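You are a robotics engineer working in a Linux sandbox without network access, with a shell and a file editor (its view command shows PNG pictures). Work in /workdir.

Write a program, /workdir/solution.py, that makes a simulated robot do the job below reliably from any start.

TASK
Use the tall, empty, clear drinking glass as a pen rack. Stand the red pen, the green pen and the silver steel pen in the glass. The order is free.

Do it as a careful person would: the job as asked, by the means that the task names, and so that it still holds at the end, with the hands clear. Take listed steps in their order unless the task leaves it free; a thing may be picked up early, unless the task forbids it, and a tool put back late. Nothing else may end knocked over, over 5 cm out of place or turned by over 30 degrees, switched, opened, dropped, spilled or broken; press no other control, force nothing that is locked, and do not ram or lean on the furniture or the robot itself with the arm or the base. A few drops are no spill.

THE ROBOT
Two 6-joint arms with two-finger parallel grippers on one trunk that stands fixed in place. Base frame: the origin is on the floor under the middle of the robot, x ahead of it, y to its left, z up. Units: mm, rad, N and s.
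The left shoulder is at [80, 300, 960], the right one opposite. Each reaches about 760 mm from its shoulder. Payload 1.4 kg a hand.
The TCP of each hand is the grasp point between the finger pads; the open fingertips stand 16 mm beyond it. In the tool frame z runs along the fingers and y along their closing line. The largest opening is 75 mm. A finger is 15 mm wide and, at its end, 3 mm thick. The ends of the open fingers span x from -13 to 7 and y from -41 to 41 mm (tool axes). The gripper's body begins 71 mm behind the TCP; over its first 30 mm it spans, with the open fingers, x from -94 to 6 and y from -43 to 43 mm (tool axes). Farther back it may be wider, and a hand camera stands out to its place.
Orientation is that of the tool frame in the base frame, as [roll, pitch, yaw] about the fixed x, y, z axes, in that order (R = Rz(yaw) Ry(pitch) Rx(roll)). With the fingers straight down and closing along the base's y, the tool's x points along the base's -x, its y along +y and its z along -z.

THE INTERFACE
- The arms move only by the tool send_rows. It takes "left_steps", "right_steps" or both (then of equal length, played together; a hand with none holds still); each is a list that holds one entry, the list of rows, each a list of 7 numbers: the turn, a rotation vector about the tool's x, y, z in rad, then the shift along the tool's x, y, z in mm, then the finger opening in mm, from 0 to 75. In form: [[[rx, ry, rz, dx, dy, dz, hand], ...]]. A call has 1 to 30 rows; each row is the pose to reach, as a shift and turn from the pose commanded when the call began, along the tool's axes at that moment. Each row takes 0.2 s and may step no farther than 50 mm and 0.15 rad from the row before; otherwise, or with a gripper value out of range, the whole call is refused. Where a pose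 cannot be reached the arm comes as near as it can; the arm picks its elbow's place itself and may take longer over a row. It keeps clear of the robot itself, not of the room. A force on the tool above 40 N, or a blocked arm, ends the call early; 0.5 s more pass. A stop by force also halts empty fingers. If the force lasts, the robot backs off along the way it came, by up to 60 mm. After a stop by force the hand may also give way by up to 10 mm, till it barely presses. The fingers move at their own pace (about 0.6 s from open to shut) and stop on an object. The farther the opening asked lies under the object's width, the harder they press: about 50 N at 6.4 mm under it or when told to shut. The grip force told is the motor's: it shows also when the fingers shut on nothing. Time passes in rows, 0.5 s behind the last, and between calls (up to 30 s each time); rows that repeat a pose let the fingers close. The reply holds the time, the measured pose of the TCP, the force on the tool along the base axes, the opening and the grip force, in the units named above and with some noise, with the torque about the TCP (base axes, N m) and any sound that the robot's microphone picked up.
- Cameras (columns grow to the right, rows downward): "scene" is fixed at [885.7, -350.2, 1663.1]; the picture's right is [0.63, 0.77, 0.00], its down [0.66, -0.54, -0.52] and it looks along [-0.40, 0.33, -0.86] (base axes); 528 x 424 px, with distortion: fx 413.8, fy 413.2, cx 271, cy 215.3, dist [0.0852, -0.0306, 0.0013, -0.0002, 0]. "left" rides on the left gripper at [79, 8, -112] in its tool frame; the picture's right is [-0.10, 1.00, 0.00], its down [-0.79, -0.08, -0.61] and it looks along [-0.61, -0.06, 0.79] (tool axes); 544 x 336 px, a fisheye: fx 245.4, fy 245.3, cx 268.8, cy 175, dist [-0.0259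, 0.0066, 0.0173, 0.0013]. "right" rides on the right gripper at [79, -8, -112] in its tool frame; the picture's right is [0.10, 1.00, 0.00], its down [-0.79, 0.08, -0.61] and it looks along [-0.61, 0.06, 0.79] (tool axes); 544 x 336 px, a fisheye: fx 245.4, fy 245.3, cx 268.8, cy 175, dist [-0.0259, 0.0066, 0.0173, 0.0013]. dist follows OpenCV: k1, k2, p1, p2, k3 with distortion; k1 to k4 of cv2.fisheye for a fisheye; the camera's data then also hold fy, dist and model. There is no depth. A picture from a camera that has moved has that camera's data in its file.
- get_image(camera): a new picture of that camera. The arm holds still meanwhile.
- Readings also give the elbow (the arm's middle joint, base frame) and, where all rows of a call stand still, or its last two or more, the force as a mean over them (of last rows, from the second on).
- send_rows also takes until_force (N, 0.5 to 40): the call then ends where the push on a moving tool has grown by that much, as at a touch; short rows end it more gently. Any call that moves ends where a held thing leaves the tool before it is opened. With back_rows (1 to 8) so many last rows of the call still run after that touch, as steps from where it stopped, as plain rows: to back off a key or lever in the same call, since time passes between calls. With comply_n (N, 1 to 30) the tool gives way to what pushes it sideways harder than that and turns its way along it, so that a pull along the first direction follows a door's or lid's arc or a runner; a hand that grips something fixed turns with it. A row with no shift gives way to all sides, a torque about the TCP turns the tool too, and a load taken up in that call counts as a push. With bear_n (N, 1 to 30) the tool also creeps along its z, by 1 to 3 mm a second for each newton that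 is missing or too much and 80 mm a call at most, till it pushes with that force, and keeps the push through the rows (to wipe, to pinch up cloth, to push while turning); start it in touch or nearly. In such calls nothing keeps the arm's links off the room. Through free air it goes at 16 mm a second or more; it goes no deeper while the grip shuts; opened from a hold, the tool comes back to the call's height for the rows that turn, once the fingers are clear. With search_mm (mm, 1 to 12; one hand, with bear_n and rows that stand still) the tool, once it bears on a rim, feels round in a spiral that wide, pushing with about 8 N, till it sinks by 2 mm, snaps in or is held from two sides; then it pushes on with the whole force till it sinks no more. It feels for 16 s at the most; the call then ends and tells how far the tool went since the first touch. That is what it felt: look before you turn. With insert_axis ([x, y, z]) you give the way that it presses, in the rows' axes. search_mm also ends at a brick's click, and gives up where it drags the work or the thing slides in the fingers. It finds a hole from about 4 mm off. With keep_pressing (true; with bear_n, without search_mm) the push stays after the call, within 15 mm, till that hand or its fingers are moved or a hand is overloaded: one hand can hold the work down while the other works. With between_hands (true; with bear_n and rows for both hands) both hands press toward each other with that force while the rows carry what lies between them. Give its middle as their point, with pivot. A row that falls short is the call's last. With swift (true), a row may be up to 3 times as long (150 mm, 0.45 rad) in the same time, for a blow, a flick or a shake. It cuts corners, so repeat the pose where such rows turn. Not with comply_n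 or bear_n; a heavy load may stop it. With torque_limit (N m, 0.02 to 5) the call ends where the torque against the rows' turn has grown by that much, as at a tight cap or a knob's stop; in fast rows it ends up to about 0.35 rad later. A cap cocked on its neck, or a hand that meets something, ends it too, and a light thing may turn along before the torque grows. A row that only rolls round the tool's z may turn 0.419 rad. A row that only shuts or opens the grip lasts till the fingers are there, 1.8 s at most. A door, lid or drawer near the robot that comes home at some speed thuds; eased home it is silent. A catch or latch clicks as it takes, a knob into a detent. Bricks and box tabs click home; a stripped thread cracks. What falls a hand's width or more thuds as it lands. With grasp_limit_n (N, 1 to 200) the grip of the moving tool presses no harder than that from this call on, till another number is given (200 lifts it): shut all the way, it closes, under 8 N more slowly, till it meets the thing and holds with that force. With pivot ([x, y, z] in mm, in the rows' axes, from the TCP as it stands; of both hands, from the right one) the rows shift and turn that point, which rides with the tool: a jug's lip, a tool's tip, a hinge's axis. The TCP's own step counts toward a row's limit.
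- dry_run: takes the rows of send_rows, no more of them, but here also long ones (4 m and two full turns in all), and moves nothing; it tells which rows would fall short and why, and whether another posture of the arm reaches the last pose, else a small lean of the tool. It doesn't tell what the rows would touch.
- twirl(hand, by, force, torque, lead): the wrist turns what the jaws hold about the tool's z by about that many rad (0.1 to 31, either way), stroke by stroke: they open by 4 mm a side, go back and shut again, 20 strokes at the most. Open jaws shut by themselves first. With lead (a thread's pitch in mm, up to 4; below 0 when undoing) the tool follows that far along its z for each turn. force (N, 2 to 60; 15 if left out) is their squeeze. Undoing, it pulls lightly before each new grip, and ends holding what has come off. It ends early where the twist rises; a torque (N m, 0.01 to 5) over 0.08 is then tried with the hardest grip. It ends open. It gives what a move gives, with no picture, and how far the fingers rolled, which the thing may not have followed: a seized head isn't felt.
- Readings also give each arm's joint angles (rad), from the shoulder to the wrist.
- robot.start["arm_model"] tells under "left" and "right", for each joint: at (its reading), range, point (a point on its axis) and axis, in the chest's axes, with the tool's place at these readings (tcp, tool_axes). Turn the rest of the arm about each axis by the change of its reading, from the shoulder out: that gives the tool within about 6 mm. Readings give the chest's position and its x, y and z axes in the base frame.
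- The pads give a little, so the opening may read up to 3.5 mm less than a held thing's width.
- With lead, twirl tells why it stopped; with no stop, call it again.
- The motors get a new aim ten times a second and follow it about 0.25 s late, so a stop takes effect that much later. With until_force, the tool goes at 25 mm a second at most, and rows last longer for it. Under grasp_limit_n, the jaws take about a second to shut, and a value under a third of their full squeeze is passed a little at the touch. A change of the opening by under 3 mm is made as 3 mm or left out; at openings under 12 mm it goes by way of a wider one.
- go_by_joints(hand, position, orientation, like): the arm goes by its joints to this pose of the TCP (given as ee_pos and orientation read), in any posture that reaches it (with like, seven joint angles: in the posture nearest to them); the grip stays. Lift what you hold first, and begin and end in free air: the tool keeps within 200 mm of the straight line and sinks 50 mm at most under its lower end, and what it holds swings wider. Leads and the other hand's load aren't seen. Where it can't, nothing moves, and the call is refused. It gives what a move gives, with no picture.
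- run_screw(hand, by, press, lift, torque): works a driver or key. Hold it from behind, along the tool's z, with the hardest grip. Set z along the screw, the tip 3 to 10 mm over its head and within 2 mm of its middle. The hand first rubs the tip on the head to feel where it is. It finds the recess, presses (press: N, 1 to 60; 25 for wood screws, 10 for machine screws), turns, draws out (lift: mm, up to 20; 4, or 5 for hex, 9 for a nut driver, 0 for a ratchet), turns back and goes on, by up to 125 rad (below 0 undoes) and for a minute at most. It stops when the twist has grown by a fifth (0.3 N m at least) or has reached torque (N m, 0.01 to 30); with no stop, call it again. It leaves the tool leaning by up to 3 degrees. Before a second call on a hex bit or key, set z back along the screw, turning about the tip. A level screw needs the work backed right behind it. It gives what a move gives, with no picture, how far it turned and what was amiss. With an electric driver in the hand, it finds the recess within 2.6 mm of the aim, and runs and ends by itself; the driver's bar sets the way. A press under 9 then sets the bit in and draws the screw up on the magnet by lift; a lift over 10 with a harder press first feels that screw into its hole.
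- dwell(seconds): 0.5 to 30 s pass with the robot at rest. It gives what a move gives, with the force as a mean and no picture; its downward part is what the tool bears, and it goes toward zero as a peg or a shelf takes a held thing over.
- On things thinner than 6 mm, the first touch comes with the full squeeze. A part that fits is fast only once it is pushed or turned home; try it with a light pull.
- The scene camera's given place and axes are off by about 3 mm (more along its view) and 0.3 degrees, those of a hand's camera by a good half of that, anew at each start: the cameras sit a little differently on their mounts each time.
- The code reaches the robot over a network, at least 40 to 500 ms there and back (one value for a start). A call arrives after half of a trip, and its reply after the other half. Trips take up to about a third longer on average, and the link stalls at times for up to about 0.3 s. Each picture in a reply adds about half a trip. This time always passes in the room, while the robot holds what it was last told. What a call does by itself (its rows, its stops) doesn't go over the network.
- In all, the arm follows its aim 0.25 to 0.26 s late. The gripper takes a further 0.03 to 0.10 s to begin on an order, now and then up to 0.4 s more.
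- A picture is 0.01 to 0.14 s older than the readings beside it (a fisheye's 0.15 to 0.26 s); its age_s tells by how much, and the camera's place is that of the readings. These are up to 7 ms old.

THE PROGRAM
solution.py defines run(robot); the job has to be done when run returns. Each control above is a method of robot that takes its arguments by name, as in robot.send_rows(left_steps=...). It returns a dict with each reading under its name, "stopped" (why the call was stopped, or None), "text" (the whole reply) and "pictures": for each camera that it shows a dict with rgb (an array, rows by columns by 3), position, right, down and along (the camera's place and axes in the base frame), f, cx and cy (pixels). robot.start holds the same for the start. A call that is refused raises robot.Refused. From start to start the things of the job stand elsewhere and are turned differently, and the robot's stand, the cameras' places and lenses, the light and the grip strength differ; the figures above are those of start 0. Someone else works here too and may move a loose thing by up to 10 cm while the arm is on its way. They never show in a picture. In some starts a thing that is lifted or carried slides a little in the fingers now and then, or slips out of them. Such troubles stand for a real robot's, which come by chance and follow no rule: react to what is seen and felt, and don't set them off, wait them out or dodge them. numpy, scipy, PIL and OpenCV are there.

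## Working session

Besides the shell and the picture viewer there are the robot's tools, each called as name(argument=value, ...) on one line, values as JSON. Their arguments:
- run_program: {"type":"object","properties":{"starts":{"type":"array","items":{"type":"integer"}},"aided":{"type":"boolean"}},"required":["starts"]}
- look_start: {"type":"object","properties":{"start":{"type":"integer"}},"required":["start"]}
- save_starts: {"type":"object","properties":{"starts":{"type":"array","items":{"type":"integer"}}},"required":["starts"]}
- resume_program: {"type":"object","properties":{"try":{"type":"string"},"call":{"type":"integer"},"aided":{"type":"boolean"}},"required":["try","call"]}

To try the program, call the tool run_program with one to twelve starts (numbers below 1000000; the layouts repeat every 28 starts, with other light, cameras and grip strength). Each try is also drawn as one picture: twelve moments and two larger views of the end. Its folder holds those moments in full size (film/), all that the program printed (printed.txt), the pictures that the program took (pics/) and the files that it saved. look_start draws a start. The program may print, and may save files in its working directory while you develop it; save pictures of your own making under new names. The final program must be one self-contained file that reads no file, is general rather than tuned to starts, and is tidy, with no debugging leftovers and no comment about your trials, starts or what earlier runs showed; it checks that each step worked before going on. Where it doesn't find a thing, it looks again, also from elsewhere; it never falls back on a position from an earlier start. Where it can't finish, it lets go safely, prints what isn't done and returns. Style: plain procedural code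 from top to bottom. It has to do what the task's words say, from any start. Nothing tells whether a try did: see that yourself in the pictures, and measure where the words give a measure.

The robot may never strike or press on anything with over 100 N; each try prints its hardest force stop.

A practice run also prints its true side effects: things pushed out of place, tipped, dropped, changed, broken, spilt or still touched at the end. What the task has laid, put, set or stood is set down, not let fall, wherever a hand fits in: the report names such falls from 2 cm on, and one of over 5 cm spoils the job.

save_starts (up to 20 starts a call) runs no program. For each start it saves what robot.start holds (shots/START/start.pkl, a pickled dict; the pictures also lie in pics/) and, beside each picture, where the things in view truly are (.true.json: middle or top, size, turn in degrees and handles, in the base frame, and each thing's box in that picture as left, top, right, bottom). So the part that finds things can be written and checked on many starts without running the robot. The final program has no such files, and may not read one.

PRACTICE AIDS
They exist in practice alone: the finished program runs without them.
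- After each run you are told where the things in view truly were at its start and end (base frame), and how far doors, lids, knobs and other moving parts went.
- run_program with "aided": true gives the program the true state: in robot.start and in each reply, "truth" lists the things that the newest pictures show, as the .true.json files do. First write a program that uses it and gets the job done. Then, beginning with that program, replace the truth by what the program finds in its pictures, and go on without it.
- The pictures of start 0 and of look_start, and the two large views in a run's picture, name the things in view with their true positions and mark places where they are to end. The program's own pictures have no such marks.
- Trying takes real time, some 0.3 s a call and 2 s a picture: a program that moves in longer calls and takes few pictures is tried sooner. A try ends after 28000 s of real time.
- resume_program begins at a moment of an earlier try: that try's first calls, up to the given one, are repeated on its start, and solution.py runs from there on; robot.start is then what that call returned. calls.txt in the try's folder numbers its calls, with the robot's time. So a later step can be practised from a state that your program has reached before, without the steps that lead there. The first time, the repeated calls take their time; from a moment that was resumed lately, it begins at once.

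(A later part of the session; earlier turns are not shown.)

```bash
cd /workdir && cat src/c_vision.py
```

```text
# ---------------------------------------------------------------- pictures

def camera_axes(cam):
    return np.array([cam["right"], cam["down"], cam["along"]], float)


def project(cam, points):
    """Pixel positions of points in the base frame."""
    x, y, z = np.moveaxis((points - cam["position"]) @ camera_axes(cam).T, -1, 0)
    k = cam["dist"]
    if cam["model"] == "fisheye":
        off_axis = np.hypot(x, y) + 1e-9
        angle = np.arctan2(off_axis, z)
        scale = angle * np.polyval([k[3], k[2], k[1], k[0], 1], angle**2) / off_axis
        u, v = x * scale, y * scale
    else:
        x, y = x / np.maximum(z, 1), y / np.maximum(z, 1)
        r2 = np.minimum(x * x + y * y, 1.2)
        scale = np.polyval([k[4], k[1], k[0], 1], r2)
        u = x * scale + 2 * k[2] * x * y + k[3] * (r2 + 2 * x * x)
        v = y * scale + 2 * k[3] * x * y + k[2] * (r2 + 2 * y * y)
    return np.clip(np.stack([cam["cx"] + cam["f"] * u, cam["cy"] + cam["fy"] * v], -1), -2000, 2000)


def turned_camera(cam, rotation_vector):
    right, down, along = Rotation.from_rotvec(rotation_vector).apply(camera_axes(cam))
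    return {**cam, "right": right, "down": down, "along": along}


def shifted_camera(cam, shift):
    return {**cam, "position": cam["position"] + shift}


def blot(cam, mask, points, grow=0):
    """Clear the mask over the outline of these points."""
    outline = cv2.convexHull(project(cam, points).round().astype(np.int32))
    cv2.fillConvexPoly(mask, outline, 0)
    cv2.polylines(mask, [outline], True, 0, 2 * grow + 1)


def masked(cam, posts=(), pens=()):
    """The picture with upright posts and lying pens masked out."""
    clear = cam["clear"].copy()
    for xy, radius, top in posts:
        if xy is not NOWHERE:
            blot(cam, clear, np.vstack([circle(xy, radius + 2, TABLE), circle(xy, radius + 2, top)]))
    for name, pen in pens:
        blot(cam, clear, np.vstack([circle(end, 10, TABLE + PEN_RADIUS) for end in pen_ends(name, pen)]))
    return {**cam, "clear": clear}


def inside_edge(cam, xy, yaw):
    """The picture with what lies beyond a table's edge through xy masked out; yaw points onto the table."""
    outline = np.array([(2, -900, 0), (2, 900, 0), (900, 900, 0), (900, -900, 0), (2, -900, 0)]) @ turn(2, yaw).T
    border = at_height(xy, TABLE) + np.vstack([np.linspace(a, b, 90) for a, b in zip(outline, outline[1:])])
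    top = cv2.fillPoly(np.zeros_like(cam["clear"]), [project(cam, border).round().astype(np.int32)], 1)
    return {**cam, "clear": cam["clear"] * top}


def log_colours(rgb):
    return np.log(rgb.astype(np.float32) + 12)


def prepare(cam, camera, read):
    """Add to a picture its log colours and a mask of where the robot does not hide the room."""
    rows, columns = np.indices(cam["rgb"].shape[:2])
    clear = np.ones(rows.shape, np.uint8)
    if cam["model"] == "fisheye":
        clear[np.hypot(columns - cam["cx"], rows - cam["cy"]) > 1.05 * cam["f"]] = 0
    for hand in SIDE:
        pos, rot = pose_in(read, hand)
        parts = [pos + (FINGER + [0, read[hand + "_opening"] / 2, 0]) * [1, side, 1] @ rot.T for side in (-1, 1)]
        parts.append(pos + PALM @ rot.T)
        if hand != camera:
            balls = zip(*arm_balls(hand, inverse(hand, pos, rot)[0], held_balls(None)))
            parts += [centre + circle(0, radius + 6, 0) @ camera_axes(cam) for centre, radius in balls]
        for part in parts:
            if hand == camera or ((part - cam["position"]) @ cam["along"]).min() > 20:
                blot(cam, clear, part, grow=4)
    return {**cam, "colours": cv2.GaussianBlur(log_colours(cam["rgb"]), (0, 0), 0.6), "clear": clear}


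def changes(cam, before):
    """A picture that is plain grey but for what has changed since an earlier one from the same place."""
    ratio = np.exp(cam["colours"] - before["colours"])
    return {**cam, "rgb": np.clip(110 * ratio - 12, 0, 255).astype(np.uint8), "clear": cam["clear"] * before["clear"]}


def sample(cam, picture, points):
    """A picture's values at a grid of points in the base frame."""
    pixels = project(cam, points).astype(np.float32)
    return cv2.remap(picture, pixels[..., 0], pixels[..., 1], cv2.INTER_LINEAR)


def plane_grid(centre, along, across, reach, step):
    """Points on a plane, with columns along one direction and rows across it."""
    a, b = (np.arange(-(r // step), r // step + 1) * step for r in np.broadcast_to(reach, 2))
    return centre + a[None, :, None] * along + b[:, None, None] * across


def level_grid(xy, z, reach, step, yaw=0.0):
    return plane_grid(at_height(xy, z), *turn(2, yaw).T[:2], reach, step)


def facing_axes(cam, point, direction):
    """Two axes square to the line of sight to a point, the first as near to the direction as can be."""
    sight = unit(point - cam["position"])
    across = unit(np.cross(sight, direction))
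    return np.cross(across, sight), across


def shifted(picture, columns, rows):
    """The picture's values so many columns and rows farther on."""
    move = np.float32([[1, 0, -columns], [0, 1, -rows]])
    return cv2.warpAffine(picture, move, picture.shape[1::-1], borderMode=cv2.BORDER_REPLICATE)


def peak(scores, places):
    best = np.unravel_index(np.argmax(scores), scores.shape)
    return places[best], float(scores[best])


# ---------------------------------------------------------------- finding the table, the bottle and the glass

def find_edge(cam, centre, yaw, reach, step=2.0):
    """A point on the table's edge, the last long straight line on the way toward yaw, and that line's strength."""
    grid = level_grid(centre, TABLE, reach, step, yaw)
    grey = sample(cam, cam["colours"], grid).mean(-1)
    clear = cv2.erode(sample(cam, cam["clear"], grid), np.ones((5, 5), np.uint8)) > 0
    slope = np.sort(np.where(clear, abs(shifted(grey, 1, 0) - shifted(grey, -1, 0)), np.inf), 0)
    length = clear.sum(0)
    strength = np.where(length * step > 100, slope[length // 3, np.arange(len(length))], 0)
    lines = np.flatnonzero((strength > max(0.04, 0.3 * strength.max())) & (strength > np.roll(strength, 1)))
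    return (grid[:, lines[-1], :2].mean(0), strength.max()) if len(lines) else (np.full(2, np.nan), 0.0)


def find_corner(cam):
    """The x of the table's near edge and the y of its right edge, each NaN if it is not seen."""
    near, _ = find_edge(cam, WORK_CENTRE + [-160, 60], 0.0, (130, 270))
    right, _ = find_edge(cam, WORK_CENTRE + [50, -300], np.pi / 2, (150, 190))
    return np.array([near[0], right[1]])


def table_only(cam, corner):
    """A close picture with the table's edges masked out where it shows them, as they can pass for a pen."""
    for axis in (0, 1):
        centre = np.where(np.arange(2) == axis, corner, cam["position"][:2])
        edges = [(*find_edge(cam, centre, yaw, (45, 260), 1.5), yaw) for yaw in (90 * axis + np.arange(-10, 10.1, 0.5)) * DEG]
        xy, strength, yaw = max(edges, key=lambda edge: edge[1])
        note('edge', axis, (xy - centre)[axis], strength, yaw / DEG)  # DEV
        if strength > 0:
            cam = inside_edge(cam, xy, yaw)
    return cam


def outline_scores(cam, feet):
    """How well the picture's lines follow the rim, the foot and the two sides of a glass standing at each point."""
    rows, columns = np.gradient(cam["colours"].mean(-1))
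    power, cosine, sine = (cv2.GaussianBlur(v, (0, 0), 0.9) for v in
                           (columns**2 + rows**2, rows**2 - columns**2, -2 * rows * columns))
    noise = 2 * np.median(power[cam["clear"] > 0]) + 2e-5
    lines = np.stack([cosine, sine], -1) * (cam["clear"] / (power + noise))[..., None]

    toward = cam["position"] - feet
    facing = np.arctan2(toward[:, 1], toward[:, 0])[:, None]
    height, flare = RIM - TABLE, RIM_RADIUS - FOOT_RADIUS
    graze = np.arccos(np.minimum((FOOT_RADIUS + flare / height * toward[:, 2]) / norm(toward[:, :2]), 1))[:, None]
    around, upward = np.linspace(-np.pi, np.pi, 40), np.linspace(0.1, 0.85, 10)
    curves = [at_height((RIM_RADIUS - 1) * heading(facing + around), height),
              at_height(FOOT_RADIUS * heading(facing + around[12:28]), 2)]
    curves += [at_height((FOOT_RADIUS + flare * upward)[:, None] * heading(facing + side * graze), height * upward)
               for side in (-1, 1)]
    scores = []
    for curve in curves:
        points = feet[:, None] + curve
        course = np.gradient(project(cam, points), axis=1)
        doubled = heading(2 * np.arctan2(course[..., 1], course[..., 0]))
        scores.append((sample(cam, lines, points) * doubled).sum(-1).mean(1))
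    return np.array(scores)


def find_bottle(cam):
    """The bottle's place, from its round yellow cap and its upright sides, and how well that matched."""
    grid = level_grid(WORK_CENTRE + [100, 0], CAP - 8, (250, WORK_REACH[1]), 2.0)
    colours = sample(cam, cam["colours"], grid) - np.median(cam["colours"][cam["clear"] > 0], 0)
    yellow = np.clip((colours[..., :2].min(-1) - colours[..., 2] - 0.1) / 0.2, 0, 1) * sample(cam, cam["clear"], grid)
    radius = norm(np.indices((35, 35)).T - 17) * 2.0
    disc, surround = radius < CAP_RADIUS + 2, abs(radius - CAP_RADIUS - 14) < 4
    cap = cv2.filter2D(yellow, -1, disc / disc.sum() - 0.6 * surround / surround.sum()).ravel()
    likely = np.argsort(-cap)[:1500]
    places = grid.reshape(-1, 3)[likely, :2]
    sides = outline_scores(cam, at_height(places, TABLE))[2:].mean(0)
    return peak(cap[likely] * (0.5 + 0.5 * sides), places)


def find_glass(cam, xy, reach, bottle):
    """The glass's place within reach of xy, from the bright ring of its rim and its outline, and how well that matched."""
    step = 1.5
    grid = level_grid(xy, RIM, np.add(reach, RIM_RADIUS + 8), step)
    grey = sample(cam, cam["colours"], grid).mean(-1)
    clear = cv2.erode(sample(cam, cam["clear"], grid), np.ones((7, 7), np.uint8))
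    ring = np.zeros_like(grey)
    for way in heading(np.arange(24) * np.pi / 24) / step:
        inner, outer = shifted(grey, *way * -4), shifted(grey, *way * 4)
        ridge = np.tanh((grey - (inner + outer) / 2 - 0.3 * abs(inner - outer)) / 0.04) * clear
        for side in (-1, 1):
            ring += shifted(np.maximum(ridge, -0.3), *way * side * (RIM_RADIUS - 1)) / 48
    allowed = (abs(grid[..., :2] - xy) <= reach).all(-1) & (norm(grid[..., :2] - bottle) > 58)
    likely = np.argsort(-ring[allowed])[:8000]
    places = grid[allowed][likely, :2]
    return peak(0.3 * ring[allowed][likely] + [0.4, 0.1, 0.1, 0.1] @ outline_scores(cam, at_height(places, TABLE)), places)


def aimed_at_glass(cam, world):
    """A hand's camera, turned so that it shows the glass where that is known to be; None if it does not show it."""
    rim = at_height(world["glass"], RIM)
    offsets = plane_grid(0, *facing_axes(cam, rim, UP), 0.13 * norm(rim - cam["position"]), 1.5).reshape(-1, 3)
    view = masked(cam, posts_of(world, with_glass=False)[1:])
    scores = [0.55, 0.15, 0.15, 0.15] @ outline_scores(view, at_height(world["glass"], TABLE) + offsets)
    offset, score = peak(scores, offsets)
    note('aimed', offset.round(), round(score, 2), round(scores[norm(offsets - offset) > 20].max(), 2))  # DEV
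    error = np.cross(unit(rim + offset - cam["position"]), unit(rim - cam["position"]))
    return turned_camera(cam, error) if score > GLASS_MATCH else None


# ---------------------------------------------------------------- finding pens

def pen_evidence(cam, grid, step):
    """Where something stands out from the colour around it: at all, as red, as green, and as neither."""
    picture = sample(cam, cam["rgb"], grid)
    clear = cv2.erode(sample(cam, cam["clear"], grid), np.ones((3, 3), np.uint8))[..., None]
    # Masked places are chequered black and white, so that they cancel in the median.
    chequer = (255 * (np.indices(clear.shape).sum(0) % 2)).astype(np.uint8)
    background = cv2.medianBlur(np.where(clear, picture, chequer), int(54 / step) | 1)
    change = (log_colours(picture) - log_colours(background)) * clear
    red, green, blue = np.moveaxis(change, -1, 0)
    evidence = {"any": np.tanh(cv2.blur(abs(change).mean(-1), (3, 3)) / 0.12)**2,
                "red": np.clip((red - np.maximum(green, blue) - 0.12) / 0.25, 0, 1),
                "green": np.clip((green - np.maximum(red, blue) - 0.04) / 0.15, 0, 1)}
    evidence["steel"] = evidence["any"] * (1 - 2 * evidence["red"] - 2 * evidence["green"])
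    return {kind: (value - 0.25) * clear[..., 0] for kind, value in evidence.items()}


def pen_pattern(name):
    """A pen with its point forward, as strips: evidence, weight, from and to along it, from and to beside it."""
    half = PEN_LENGTH[name] / 2
    alone = [(-0.5, -half, half, 17, 25), (-0.2, half + 2, half + 22, -5, 5), (-0.2, -half - 22, -half - 2, -5, 5)]
    if name == "steel":
        return [("any", *strip) for strip in alone] + [(name, 0.9, -half, half - 3, -5, 5)]
    return [("any", 0.3 * weight, *extent) for weight, *extent in alone] + [
        ("any", 0.28, -half, half - 3, -4, 4), (name, 0.58, -62, 20, -4, 4), (name, -0.12, -90, -62, -4, 4),
        (name, -0.12, 20, 54, -4, 4), (name, -0.3, -62, 20, 10, 20)]


def match_pen(cam, name, grid, step, angles, bias, foreshortening=1.0):
    """The point of a grid and the angle from its rows at which a pen fits best, and the score."""
    evidence = pen_evidence(cam, grid, step)
    offsets = plane_grid(0, *np.eye(2), 96, step)
    best = (grid[0, 0], 0.0, -np.inf)
    for angle in angles:
        along, beside = offsets @ heading(angle), abs(offsets @ heading(angle + np.pi / 2))
        kernels = {"any": 0, name: 0}
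        for kind, weight, start, end, inner, outer in pen_pattern(name):
            depth = np.minimum(np.minimum(along - start * foreshortening, end * foreshortening - along),
                               np.minimum(beside - inner, outer - beside))
            strip = np.clip(depth / step + 0.5, 0, 1)
            kernels[kind] += weight * strip / strip.sum()
        scores = bias + sum(cv2.filter2D(evidence[kind], -1, kernel, borderType=cv2.BORDER_CONSTANT)
                            for kind, kernel in kernels.items())
        point, score = peak(scores, grid)
        if score > best[2]:
            best = (point, angle, score)
    return best


def find_lying_pen(cam, name, xy, reach, yaws, bias=lambda xy: 0.0):
    """The best match for a pen on the table within reach of xy, as its middle, yaw and score."""
    for step in (2.5, 1.0):
        grid = level_grid(xy, TABLE + PEN_RADIUS, np.add(reach, 96), step)
        inside = (abs(grid[..., :2] - xy) <= reach).all(-1)
        point, yaw, score = match_pen(cam, name, grid, step, yaws, np.where(inside, bias(grid[..., :2]), -9))
        xy, reach, yaws = point[:2], 10, yaw + np.arange(-4, 5) * DEG
    return {"xy": xy, "yaw": yaw, "score": score}


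def edges_across(cam, xy, reach, yaw):
    """A fine grid on a lying pen's level, how sharply the colour changes there across yaw, and what is in view."""
    grid = level_grid(xy, TABLE + PEN_RADIUS, reach, 0.8, yaw)
    clear = cv2.erode(sample(cam, cam["clear"], grid), np.ones((3, 1), np.uint8))
    colours = cv2.blur(sample(cam, cam["colours"], grid), (5, 1))
    return grid[..., :2], abs(shifted(colours, 0, 0.5) - shifted(colours, 0, -0.5)).mean(-1) * clear, clear


def trace_pen(cam, name, pen):
    """Set a pen's line sideways and in yaw by its two sharp edges, which tell it from the hand's soft shadow."""
    best = {"score": -np.inf}
    for swing in np.arange(-16, 17) * DEG:
        grid, sharpness, clear = edges_across(cam, pen["xy"], (PEN_LENGTH[name] / 2 - 10, 36), pen["yaw"] + swing)
        edge = cv2.dilate(np.tanh((sharpness / 0.05)**2), np.ones((5, 1), np.uint8))
        both = np.minimum(shifted(edge, 0, 5.5), shifted(edge, 0, -5.5))
        both = cv2.GaussianBlur(both, (1, 7), 1.5)
        scores = both.sum(1) / np.maximum(clear.sum(1), 60) - 0.5 * swing**2
        xy, score = peak(scores - 0.1 * np.linspace(-1, 1, len(grid))**2, grid.mean(1))
        if score > best["score"]:
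            best = {"xy": xy, "yaw": pen["yaw"] + swing, "score": score}
    return best


def find_pen_end(cam, end, yaw):
    """How far toward yaw from this point a pen begins."""
    grid, sharpness, clear = edges_across(cam, end, (44, 8), yaw)
    sharpness, seen = np.sort(sharpness, 0)[-4:].mean(0), clear.mean(0) > 0.6
    body, ground = np.percentile(sharpness[seen], [80, 10]) if seen.any() else (1, 0)
    on_pen = np.clip((sharpness - ground) / (0.5 * (body - ground) + 1e-6), 0, 1) - 0.5
    along = (grid.mean(0) - end) @ heading(yaw)
    return along[np.argmin(np.cumsum(np.where(seen, on_pen, 1e-3 * along)))] + 2


def search_table(cam, world, name, corner):
    """A pen's best match on the near part of the table, clear of the things that lie behind the bottle."""
    def bias(xy):
        inside = (xy > corner - 15).all(-1) & (xy[..., 0] < corner[0] + 420) & (xy < world["bottle"] - [45, 70]).any(-1)
        return np.where(inside, 0, -9) - 0.15 * sum(norm(xy - place) < 70 for place in world["doubts"][name])

    if name == "steel":
        cam = masked(inside_edge(inside_edge(cam, corner, 0.0), corner, np.pi / 2), pens=world["lying"].items())
    if name == "steel" or name in world["standing"]:
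        cam = masked(cam, posts_of(world))
    return find_lying_pen(cam, name, WORK_CENTRE, WORK_REACH, np.arange(0, 360, 6) * DEG, bias)


def find_upright_pen(cam, name, tip, down, flip, reach=45, sway=24 * DEG):
    """How this camera sees a pen that is expected with its lower end at tip; flip is pi if its point is up.

    Gives two axes square to the line of sight, the lower end's offset, the pen's turn toward the second axis
    and the score.
    """
    step, half = 1.25, PEN_LENGTH[name] / 2
    middle = tip - half * down
    along, across = facing_axes(cam, middle, down)
    grid = plane_grid(middle, along, across, reach + 96, step)
    bias = np.where(norm(grid - middle) < reach, -0.06 * (norm(grid - middle) / reach)**2, -9)
    angles = flip + np.linspace(-sway, sway, 33)
    point, angle, score = match_pen(cam, name, grid, step, angles, bias, along @ down)
    swing = np.sin(angle - flip) * (along @ down)
    return {"along": along, "across": across, "offset": point - middle + half * swing * across, "swing": swing,
            "score": score}
```

```bash
cd /workdir && cat src/d_plan.py src/e_move.py
```

```text
# ---------------------------------------------------------------- planning

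def grasp_pose(spot, yaw, lean, roll):
    """The tool over a lying pen: x toward yaw, fingers leaning that way, rolled about the pen."""
    rot = turn(2, yaw) @ turn(0, np.pi + roll) @ turn(1, lean)
    return at_height(spot, TABLE + PEN_RADIUS) - on_held_pen(lean, 0)[..., 2:] * rot[..., 2], rot


def pinch_spot(grasp, pen):
    """Where and at what yaw the fingers take a lying pen, so that grasp["ahead"] of its length lies ahead of them."""
    yaw = pen["yaw"] + grasp["flip"]
    return pen["xy"] + heading(yaw) * (PEN_LENGTH[grasp["name"]] / 2 - grasp["ahead"]), yaw + grasp["skew"]


def hover_offset(rot):
    return 32 * UP - 14 * rot[..., 2]


def grasp_cost(world, name, hand, spot, yaw, lean, roll, least_room=11):
    """How awkward it is to pinch or lay a pen at these spots; infinite where it can't be done."""
    pos, rot = grasp_pose(spot, yaw, lean, roll)
    q, room = inverse(hand, pos, rot)
    room = np.minimum(room, inverse(hand, pos + hover_offset(rot), rot)[1])
    inside = (spot - world["corner"]).min(-1)
    usable = (room > least_room) & (inside > -8)
    gap = np.zeros(len(spot))
    gap[usable] = clearance(*arm_balls(hand, q[usable]), posts_of(world))
    for other, pen in world["lying"].items():
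        if other != name:
            gap = np.minimum(gap, gap_to_segment(spot, *pen_ends(other, pen)) - 16)
    cost = 0.12 * (roll / DEG)**2 + 2.5 * np.maximum(24 - room, 0)
    cost += 1.5 * (np.maximum(24 - gap, 0) + np.maximum(14 - inside, 0))
    for failure in world["failures"]:
        cost += 25 * (failure["hand"] == hand) * (norm(spot - failure["spot"]) < 20) * (abs(lean - failure["lean"]) < 0.2)
    return np.where(usable & (gap > 6), cost, np.inf)


def footing(glass, down):
    """Where a pen along `down` stands on the glass's floor if it passes the rim off centre, on the side that it leans to."""
    slope = down[..., :2] / down[..., 2:]
    return at_height(glass + 18 * unit(slope) - (RIM - FLOOR) * slope, FLOOR)


def plan_entry(world, hand, lean, ahead):
    """The easiest way for this hand to lead a pen into the glass, leaning away from those that are in it.

    Gives the cost, the tool's orientation, the way that the pen leans, and how far above the glass's
    floor the pen has to be let go for the fingers to stay off the rim.
    """
    glass, tip = world["glass"], on_held_pen(lean, ahead)
    toward = glass - BASE[hand][:2]
    swerve, bearing, slant = combinations(np.arange(-30, 31, 10) * DEG, np.arange(0, 360, 30) * DEG, np.array([7, 13, 19]) * DEG)
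    yaw = np.arctan2(toward[1], toward[0]) + swerve
    way = heading(yaw + bearing)
    tilt = Rotation.from_rotvec(slant[:, None] * np.cross(UP, at_height(way, 0))).as_matrix()
    rot = tilt @ turn(2, yaw) @ turn(1, np.pi / 2 + lean)
    low = footing(glass, -tilt[..., 2]) - rot @ tip
    underside = low[:, None] + FINGER_UNDERSIDE @ np.swapaxes(rot, 1, 2)
    over_rim = abs(norm(underside[..., :2] - glass) - RIM_RADIUS) < 6
    lift = np.where(over_rim, RIM + 1 - underside[..., 2], 0).max(1).clip(0)
    room = gap = np.inf
    for pos in (at_height(glass, RIM + 55) - rot @ tip, low + lift[:, None] * UP):
        q, spare = inverse(hand, pos, rot)
        room = np.minimum(room, spare)
        gap = np.minimum(gap, clearance(*arm_balls(hand, q), posts_of(world, with_glass=False)))
    cost = (0.1 * abs(swerve) + 0.6 * (slant - 7 * DEG)) / DEG + 1.2 * np.maximum(lift - 3, 0)
    cost += 1.5 * np.maximum(20 - room, 0) + np.maximum(35 - gap, 0)
    cost += 3 * (2 - len(world["standing"])) * np.maximum(-way[:, 0], 0)
    for leaning in world["standing"].values():
        cost += 10 * np.maximum(way @ leaning + 0.3, 0) + 30 * np.maximum(-heading(yaw) @ leaning - 0.7, 0)
    cost[(room < 5) | (gap < 12) | (lift > 28)] = np.inf
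    best = np.argmin(cost)
    return {"cost": cost[best], "rot": rot[best], "way": way[best], "lift": lift[best]}


def standing_grasps(world, name, xy, yaw):
    """For pens lying at xy: the cost and (side, flip, lean, roll) of the best grasp that can stand each one up."""
    best, grasps = np.full(len(xy), np.inf), np.zeros((len(xy), 4))
    for hand in SIDE:
        for lean in np.arange(0, 31, 5) * DEG:
            entry = plan_entry(world, hand, lean, PEN_LENGTH[name] - END_GRIP[name])["cost"]
            for flip, roll in zip(*combinations([0, np.pi], np.arange(-12, 13, 4) * DEG)) if np.isfinite(entry) else ():
                spot = xy - heading(yaw + flip) * (PEN_LENGTH[name] / 2 - END_GRIP[name])
                cost = entry + grasp_cost(world, name, hand, spot, yaw + flip, lean, roll)
                better = cost < best
                grasps[better] = SIDE[hand], flip, lean, roll
                best[better] = cost[better]
    return best, grasps


def free_places(world, name):
    """Places (xy, yaw) on the near part of the table where a pen may be laid, and the cost of going on from each."""
    x, y, yaw = combinations(world["corner"][0] + np.arange(35, 170, 22), np.arange(-300, 380, 25), np.arange(0, 180, 15) * DEG)
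    xy = np.c_[x, y]
    body = xy[:, None] + heading(yaw)[:, None] * np.linspace(-0.5, 0.5, 9)[:, None] * PEN_LENGTH[name]
    free = (body > world["corner"] + 26).all((1, 2))
    for post, radius, _ in posts_of(world):
        free &= norm(body - post).min(1) > radius + 40
    for other, pen in world["lying"].items():
        if other != name:
            free &= gap_to_segment(body, *pen_ends(other, pen)).min(1) > 40
    xy, yaw = xy[free], yaw[free]
    cost = standing_grasps(world, name, xy, yaw)[0]
    cost = np.where(np.isfinite(cost), np.minimum(cost, 100), 100 + 0.3 * norm(xy - xy[np.argmin(cost)]))
    return np.vstack([xy, xy]), np.r_[yaw, yaw + np.pi], np.r_[cost, cost]


def plan_laying(world, grasp, places):
    """The cost and the tool's pose for laying a held pen at the best of these places."""
    name, (xy, yaw, onward) = grasp["name"], places
    spot = xy + heading(yaw) * (PEN_LENGTH[name] / 2 - grasp["ahead"])
    rolls = np.array([-12, 0, 12]) * DEG
    costs = onward + [0.5 * grasp_cost(world, name, grasp["hand"], spot, yaw, grasp["lean"], roll) for roll in rolls]
    i, j = np.unravel_index(np.argmin(costs), costs.shape)
    return costs[i, j], grasp_pose(spot[j], yaw[j], grasp["lean"], rolls[i])


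def plan_fetching(world, name):
    """The best grasp with which a lying pen can be brought to a handier place."""
    pen, half = world["lying"][name], PEN_LENGTH[name] / 2
    places = free_places(world, name)
    flip, skew, lean, roll, shift = combinations(
        [0, np.pi], np.arange(-24, 25, 8) * DEG, np.arange(-45, 31, 5) * DEG, np.arange(-20, 21, 5) * DEG,
        np.linspace(-1, 1, 5) * (half - 28))
    spot = pen["xy"] + heading(pen["yaw"] + flip) * shift[:, None]
    grasps = []
    for hand in SIDE:
        costs = grasp_cost(world, name, hand, spot, pen["yaw"] + flip + skew, lean, roll)
        costs += 0.1 * (abs(lean / DEG) + abs(shift)) + 0.05 * (skew / DEG)**2
        for i in np.argsort(costs)[:min(20, np.isfinite(costs).sum())]:
            grasp = {"name": name, "hand": hand, "flip": flip[i], "skew": skew[i], "lean": lean[i], "roll": roll[i],
                     "ahead": half - shift[i], "fetch": True}
            grasps.append({**grasp, "cost": costs[i] + plan_laying(world, grasp, places)[0]})
    return min(grasps, key=lambda grasp: grasp["cost"], default={"cost": np.inf})


def plan_grasp(world, name):
    """The grasp that takes a lying pen straight to the glass or, where that is much harder, one that fetches it."""
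    pen = world["lying"][name]
    (cost,), ((side, flip, lean, roll),) = standing_grasps(world, name, pen["xy"][None], np.array([pen["yaw"]]))
    grasp = {"name": name, "hand": "left" if side > 0 else "right", "flip": flip, "skew": 0.0, "lean": lean, "roll": roll,
             "ahead": PEN_LENGTH[name] - END_GRIP[name], "fetch": False, "cost": cost}
    bother = 20 + 30 * world["fetches"][name]
    if cost > bother + 15:
        fetching = plan_fetching(world, name)
        if fetching["cost"] + bother < cost:
            return fetching
    return grasp


def plan_watching(world, hand, working_poses, viewpoints):
    """A pose from which this hand's camera sees the glass's mouth, clear of the working arm and unlike other views."""
    mouth = at_height(world["glass"], RIM + 20)
    toward = mouth - BASE[hand]
    yaw, distance, dip = combinations(np.arctan2(toward[1], toward[0]) + np.arange(-40, 41, 10) * DEG,
                                      np.arange(320, 561, 30), np.array([26, 34, 42]) * DEG)
    sight = at_height(heading(yaw) * np.cos(dip)[:, None], -np.sin(dip))
    rot = turn(2, yaw) @ turn(1, np.pi / 2 + dip + 20 * DEG)
    camera = mouth - distance[:, None] * sight
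    q, room = inverse(hand, camera - rot @ HAND_CAMERA, rot)
    balls = arm_balls(hand, q, held_balls(None))
    gap = clearance(*balls, posts_of(world))
    for pose in working_poses:
        gap = np.minimum(gap, gap_between(*balls, *arm_balls(OTHER[hand], inverse(OTHER[hand], *pose)[0])) - 25)
    to_bottle = world["bottle"] - world["glass"]
    cost = 0.15 * distance + 0.5 * np.maximum(70 - gap, 0) + 50 * (sight @ working_poses[-1][1][:, 2])**2
    cost += 0.4 * np.maximum(75 - abs(heading(yaw + np.pi / 2) @ to_bottle), 0)
    for viewpoint in viewpoints:
        likeness = sight @ unit(mouth - viewpoint)
        cost += 50 * likeness**2 + 150 * likeness**12
    cost[(room < 10) | (gap < 35)] = np.inf
    best = np.argmin(cost)
    if np.isinf(cost[best]):
        raise Setback(f"the {hand} hand has no place to watch from")
    return camera[best] - rot[best] @ HAND_CAMERA, rot[best]


def plan_route(world, hand, start, goal, other_q, grasp):
    """Joint angles along a short way from start to goal that keeps clear of everything, and a pen over the table."""
    def drawn_back(q, rise, pull):
        pos, rot, _ = forward(hand, q)
        via, room = inverse(hand, pos + rise * UP - pull * at_height(heading(q[0]), 0), rot)
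        return via if room > 3 else q

    detours = [(0, 0), (40, 0), (40, -40), (80, 20), (40, 80), (140, 50), (90, 140), (200, 100), (170, 200)]
    other_balls = arm_balls(OTHER[hand], other_q, held_balls(None))
    best_cost, best = np.inf, None
    for first in [drawn_back(start, *detour) for detour in detours]:
        for second in [drawn_back(goal, *detour) for detour in detours]:
            corners = [start, first, second, goal]
            legs = [np.linspace(a, b, int(abs(b - a).max() / 0.04) + 2)[1:] for a, b in zip(corners, corners[1:])]
            path = np.vstack([start] + legs)
            centres, radii = arm_balls(hand, path, held_balls(grasp))
            gap = np.minimum(clearance(centres, radii, posts_of(world)), gap_between(centres, radii, *other_balls) - 15)
            risk = (np.maximum(45 - gap, 0) / 8)**2
            if grasp is not None:
                pen = centres[:, radii == PEN_RADIUS].mean(1)
                risk += np.maximum(50 - (pen[:, :2] - world["corner"]).min(1), 0) / 15
            cost = norm(np.diff(centres, axis=0)).max(-1) @ (1 + risk[1:])
            if gap.min() > min(10, gap[0] - 2, gap[-1] - 2) and cost < best_cost:
                best_cost, best = cost, path
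    if best is None:
        raise Setback(f"there is no clear way for the {hand} hand")
    return best


# ---------------------------------------------------------------- moving

def tool_pose(rig, hand):
    return pose_in(rig["read"], hand)


def joint_angles(rig, hand):
    return inverse(hand, *tool_pose(rig, hand))[0]


def place_of(rig, hand, point):
    """Where a point that is given in tool axes is now."""
    pos, rot = tool_pose(rig, hand)
    return pos + rot @ point


def look(rig, camera):
    reply = rig["robot"].get_image(camera=camera)
    keep(rig, camera, reply)  # DEV
    return prepare(reply["pictures"][camera], camera, rig["read"])


def follow(rig, hand, positions, rotations):
    """Lead the tool through these poses. Rows count from the measured pose, which takes up the joints' lag."""
    pos, rot = tool_pose(rig, hand)
    reachable = np.clip(inverse(hand, positions, rotations)[0], JOINT_LOW + 0.02, JOINT_HIGH - 0.02)
    positions, rotations, _ = forward(hand, reachable)
    for first in range(0, len(positions), 30):
        ps, rs = positions[first:first + 30], rotations[first:first + 30]
        turns = Rotation.from_matrix(rot.T @ rs).as_rotvec()
        rows = np.c_[turns, (ps - pos) @ rot, np.full(len(ps), rig["grip"][hand])]
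        rig["read"] = rig["robot"].send_rows(**{hand + "_steps": [rows.tolist()]})
        trace(rig, hand, len(rows), (ps[-1] - pos).round(1), (tool_pose(rig, hand)[0] - ps[-1]).round(1))  # DEV
        if rig["held"][hand] and rig["read"][hand + "_opening"] < PINCHED[0]:
            rig["held"][hand] = None
            raise Setback(f"the pen has slipped out of the {hand} hand")
        if rig["read"]["stopped"]:
            raise Setback(f"the {hand} hand was stopped: {rig['read']['stopped']}")
        pos, rot = ps[-1], rs[-1]


def glide(rig, hand, pos, rot):
    """Move the tool slowly along a straight line."""
    start, start_rot = tool_pose(rig, hand)
    twist = Rotation.from_matrix(start_rot.T @ rot).as_rotvec()
    count = int(max(norm(pos - start) / 12, norm(twist) / 0.06)) + 1
    share = np.arange(1, count + 1)[:, None] / count
    follow(rig, hand, start + share * (pos - start), start_rot @ Rotation.from_rotvec(share * twist).as_matrix())


def nudge(rig, hand, shift):
    pos, rot = tool_pose(rig, hand)
    glide(rig, hand, pos + shift, rot)


def settle(rig, hand, pos, rot):
    """Go to a near pose, closely but for its height."""
    glide(rig, hand, pos, rot)
    for _ in range(2):
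        error = pos - tool_pose(rig, hand)[0]
        if norm(error * [1, 1, 0.3]) > 3.5:
            nudge(rig, hand, error * [1, 1, 0.5])


def lower(rig, hand, point, top, goal):
    """Lower a point of the tool along the line from top to goal; tells whether something held it up on the way.

    The soft arm shows a touch by no longer following. Going from rest, its friction takes up some of the command first.
    """
    overdrive = -12.0
    for _ in range(40):
        here = place_of(rig, hand, point)
        height = here[2] - goal[2]
        if height < 2 or overdrive > 10:
            break
        step = np.clip(height - 34, 6, 6 if overdrive > 0 else 20)
        aim = goal + (top - goal) * np.clip((height - step) / (top[2] - goal[2]), 0, 1)
        astray = (aim - here)[:2]
        nudge(rig, hand, at_height(0.7 * astray * (norm(astray) > 2), -step))
        sunk = here[2] - place_of(rig, hand, point)[2]
        overdrive = 0.0 if sunk > 0.35 * step else -6.0 if sunk < -3 else overdrive + step - sunk
    return overdrive > 10


def withdraw(rig, hand, shift):
    """Raise the tool by this shift, also where it has been pressing down."""
    goal = tool_pose(rig, hand)[0] + shift
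    nudge(rig, hand, 20 * UP)
    for _ in range(3):
        rest = goal - tool_pose(rig, hand)[0]
        if rest[2] > 8:
            nudge(rig, hand, rest)


def travel(rig, world, hand, pos, rot):
    """Go to a far pose around whatever stands in the way."""
    start, (goal, room) = joint_angles(rig, hand), inverse(hand, pos, rot)
    if room < 0:
        raise Setback(f"a pose is out of the {hand} arm's reach")
    if abs(goal - start).max() < 0.08:
        return
    path = plan_route(world, hand, start, goal, joint_angles(rig, OTHER[hand]), rig["held"][hand])
    positions, rotations, _ = forward(hand, path)
    twists = Rotation.from_matrix(np.swapaxes(rotations[:-1], 1, 2) @ rotations[1:]).magnitude()
    rows = np.r_[0, np.cumsum(np.maximum(norm(np.diff(positions, axis=0)) / 32, twists / 0.11) + 1e-6)]
    share = np.linspace(0, 1, int(rows[-1] * 1.2) + 3)[1:]
    eased = rows[-1] * (share - 0.055 * np.sin(2 * np.pi * share))
    follow(rig, hand, *forward(hand, np.stack([np.interp(eased, rows, joint) for joint in path.T], -1))[:2])


def set_grip(rig, hand, opening):
    rig["grip"][hand] = opening
    pos, rot = tool_pose(rig, hand)
    follow(rig, hand, np.array([pos] * 2), np.array([rot] * 2))


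def park(rig, world, hand):
    """Take a hand off to its side of the table."""
    rot = turn(2, 0.35 * SIDE[hand]) @ turn(1, np.pi - 0.2) @ turn(2, 0.6 * SIDE[hand])
    travel(rig, world, hand, np.array([310.0, 400.0 * SIDE[hand], 960.0]), rot)
```

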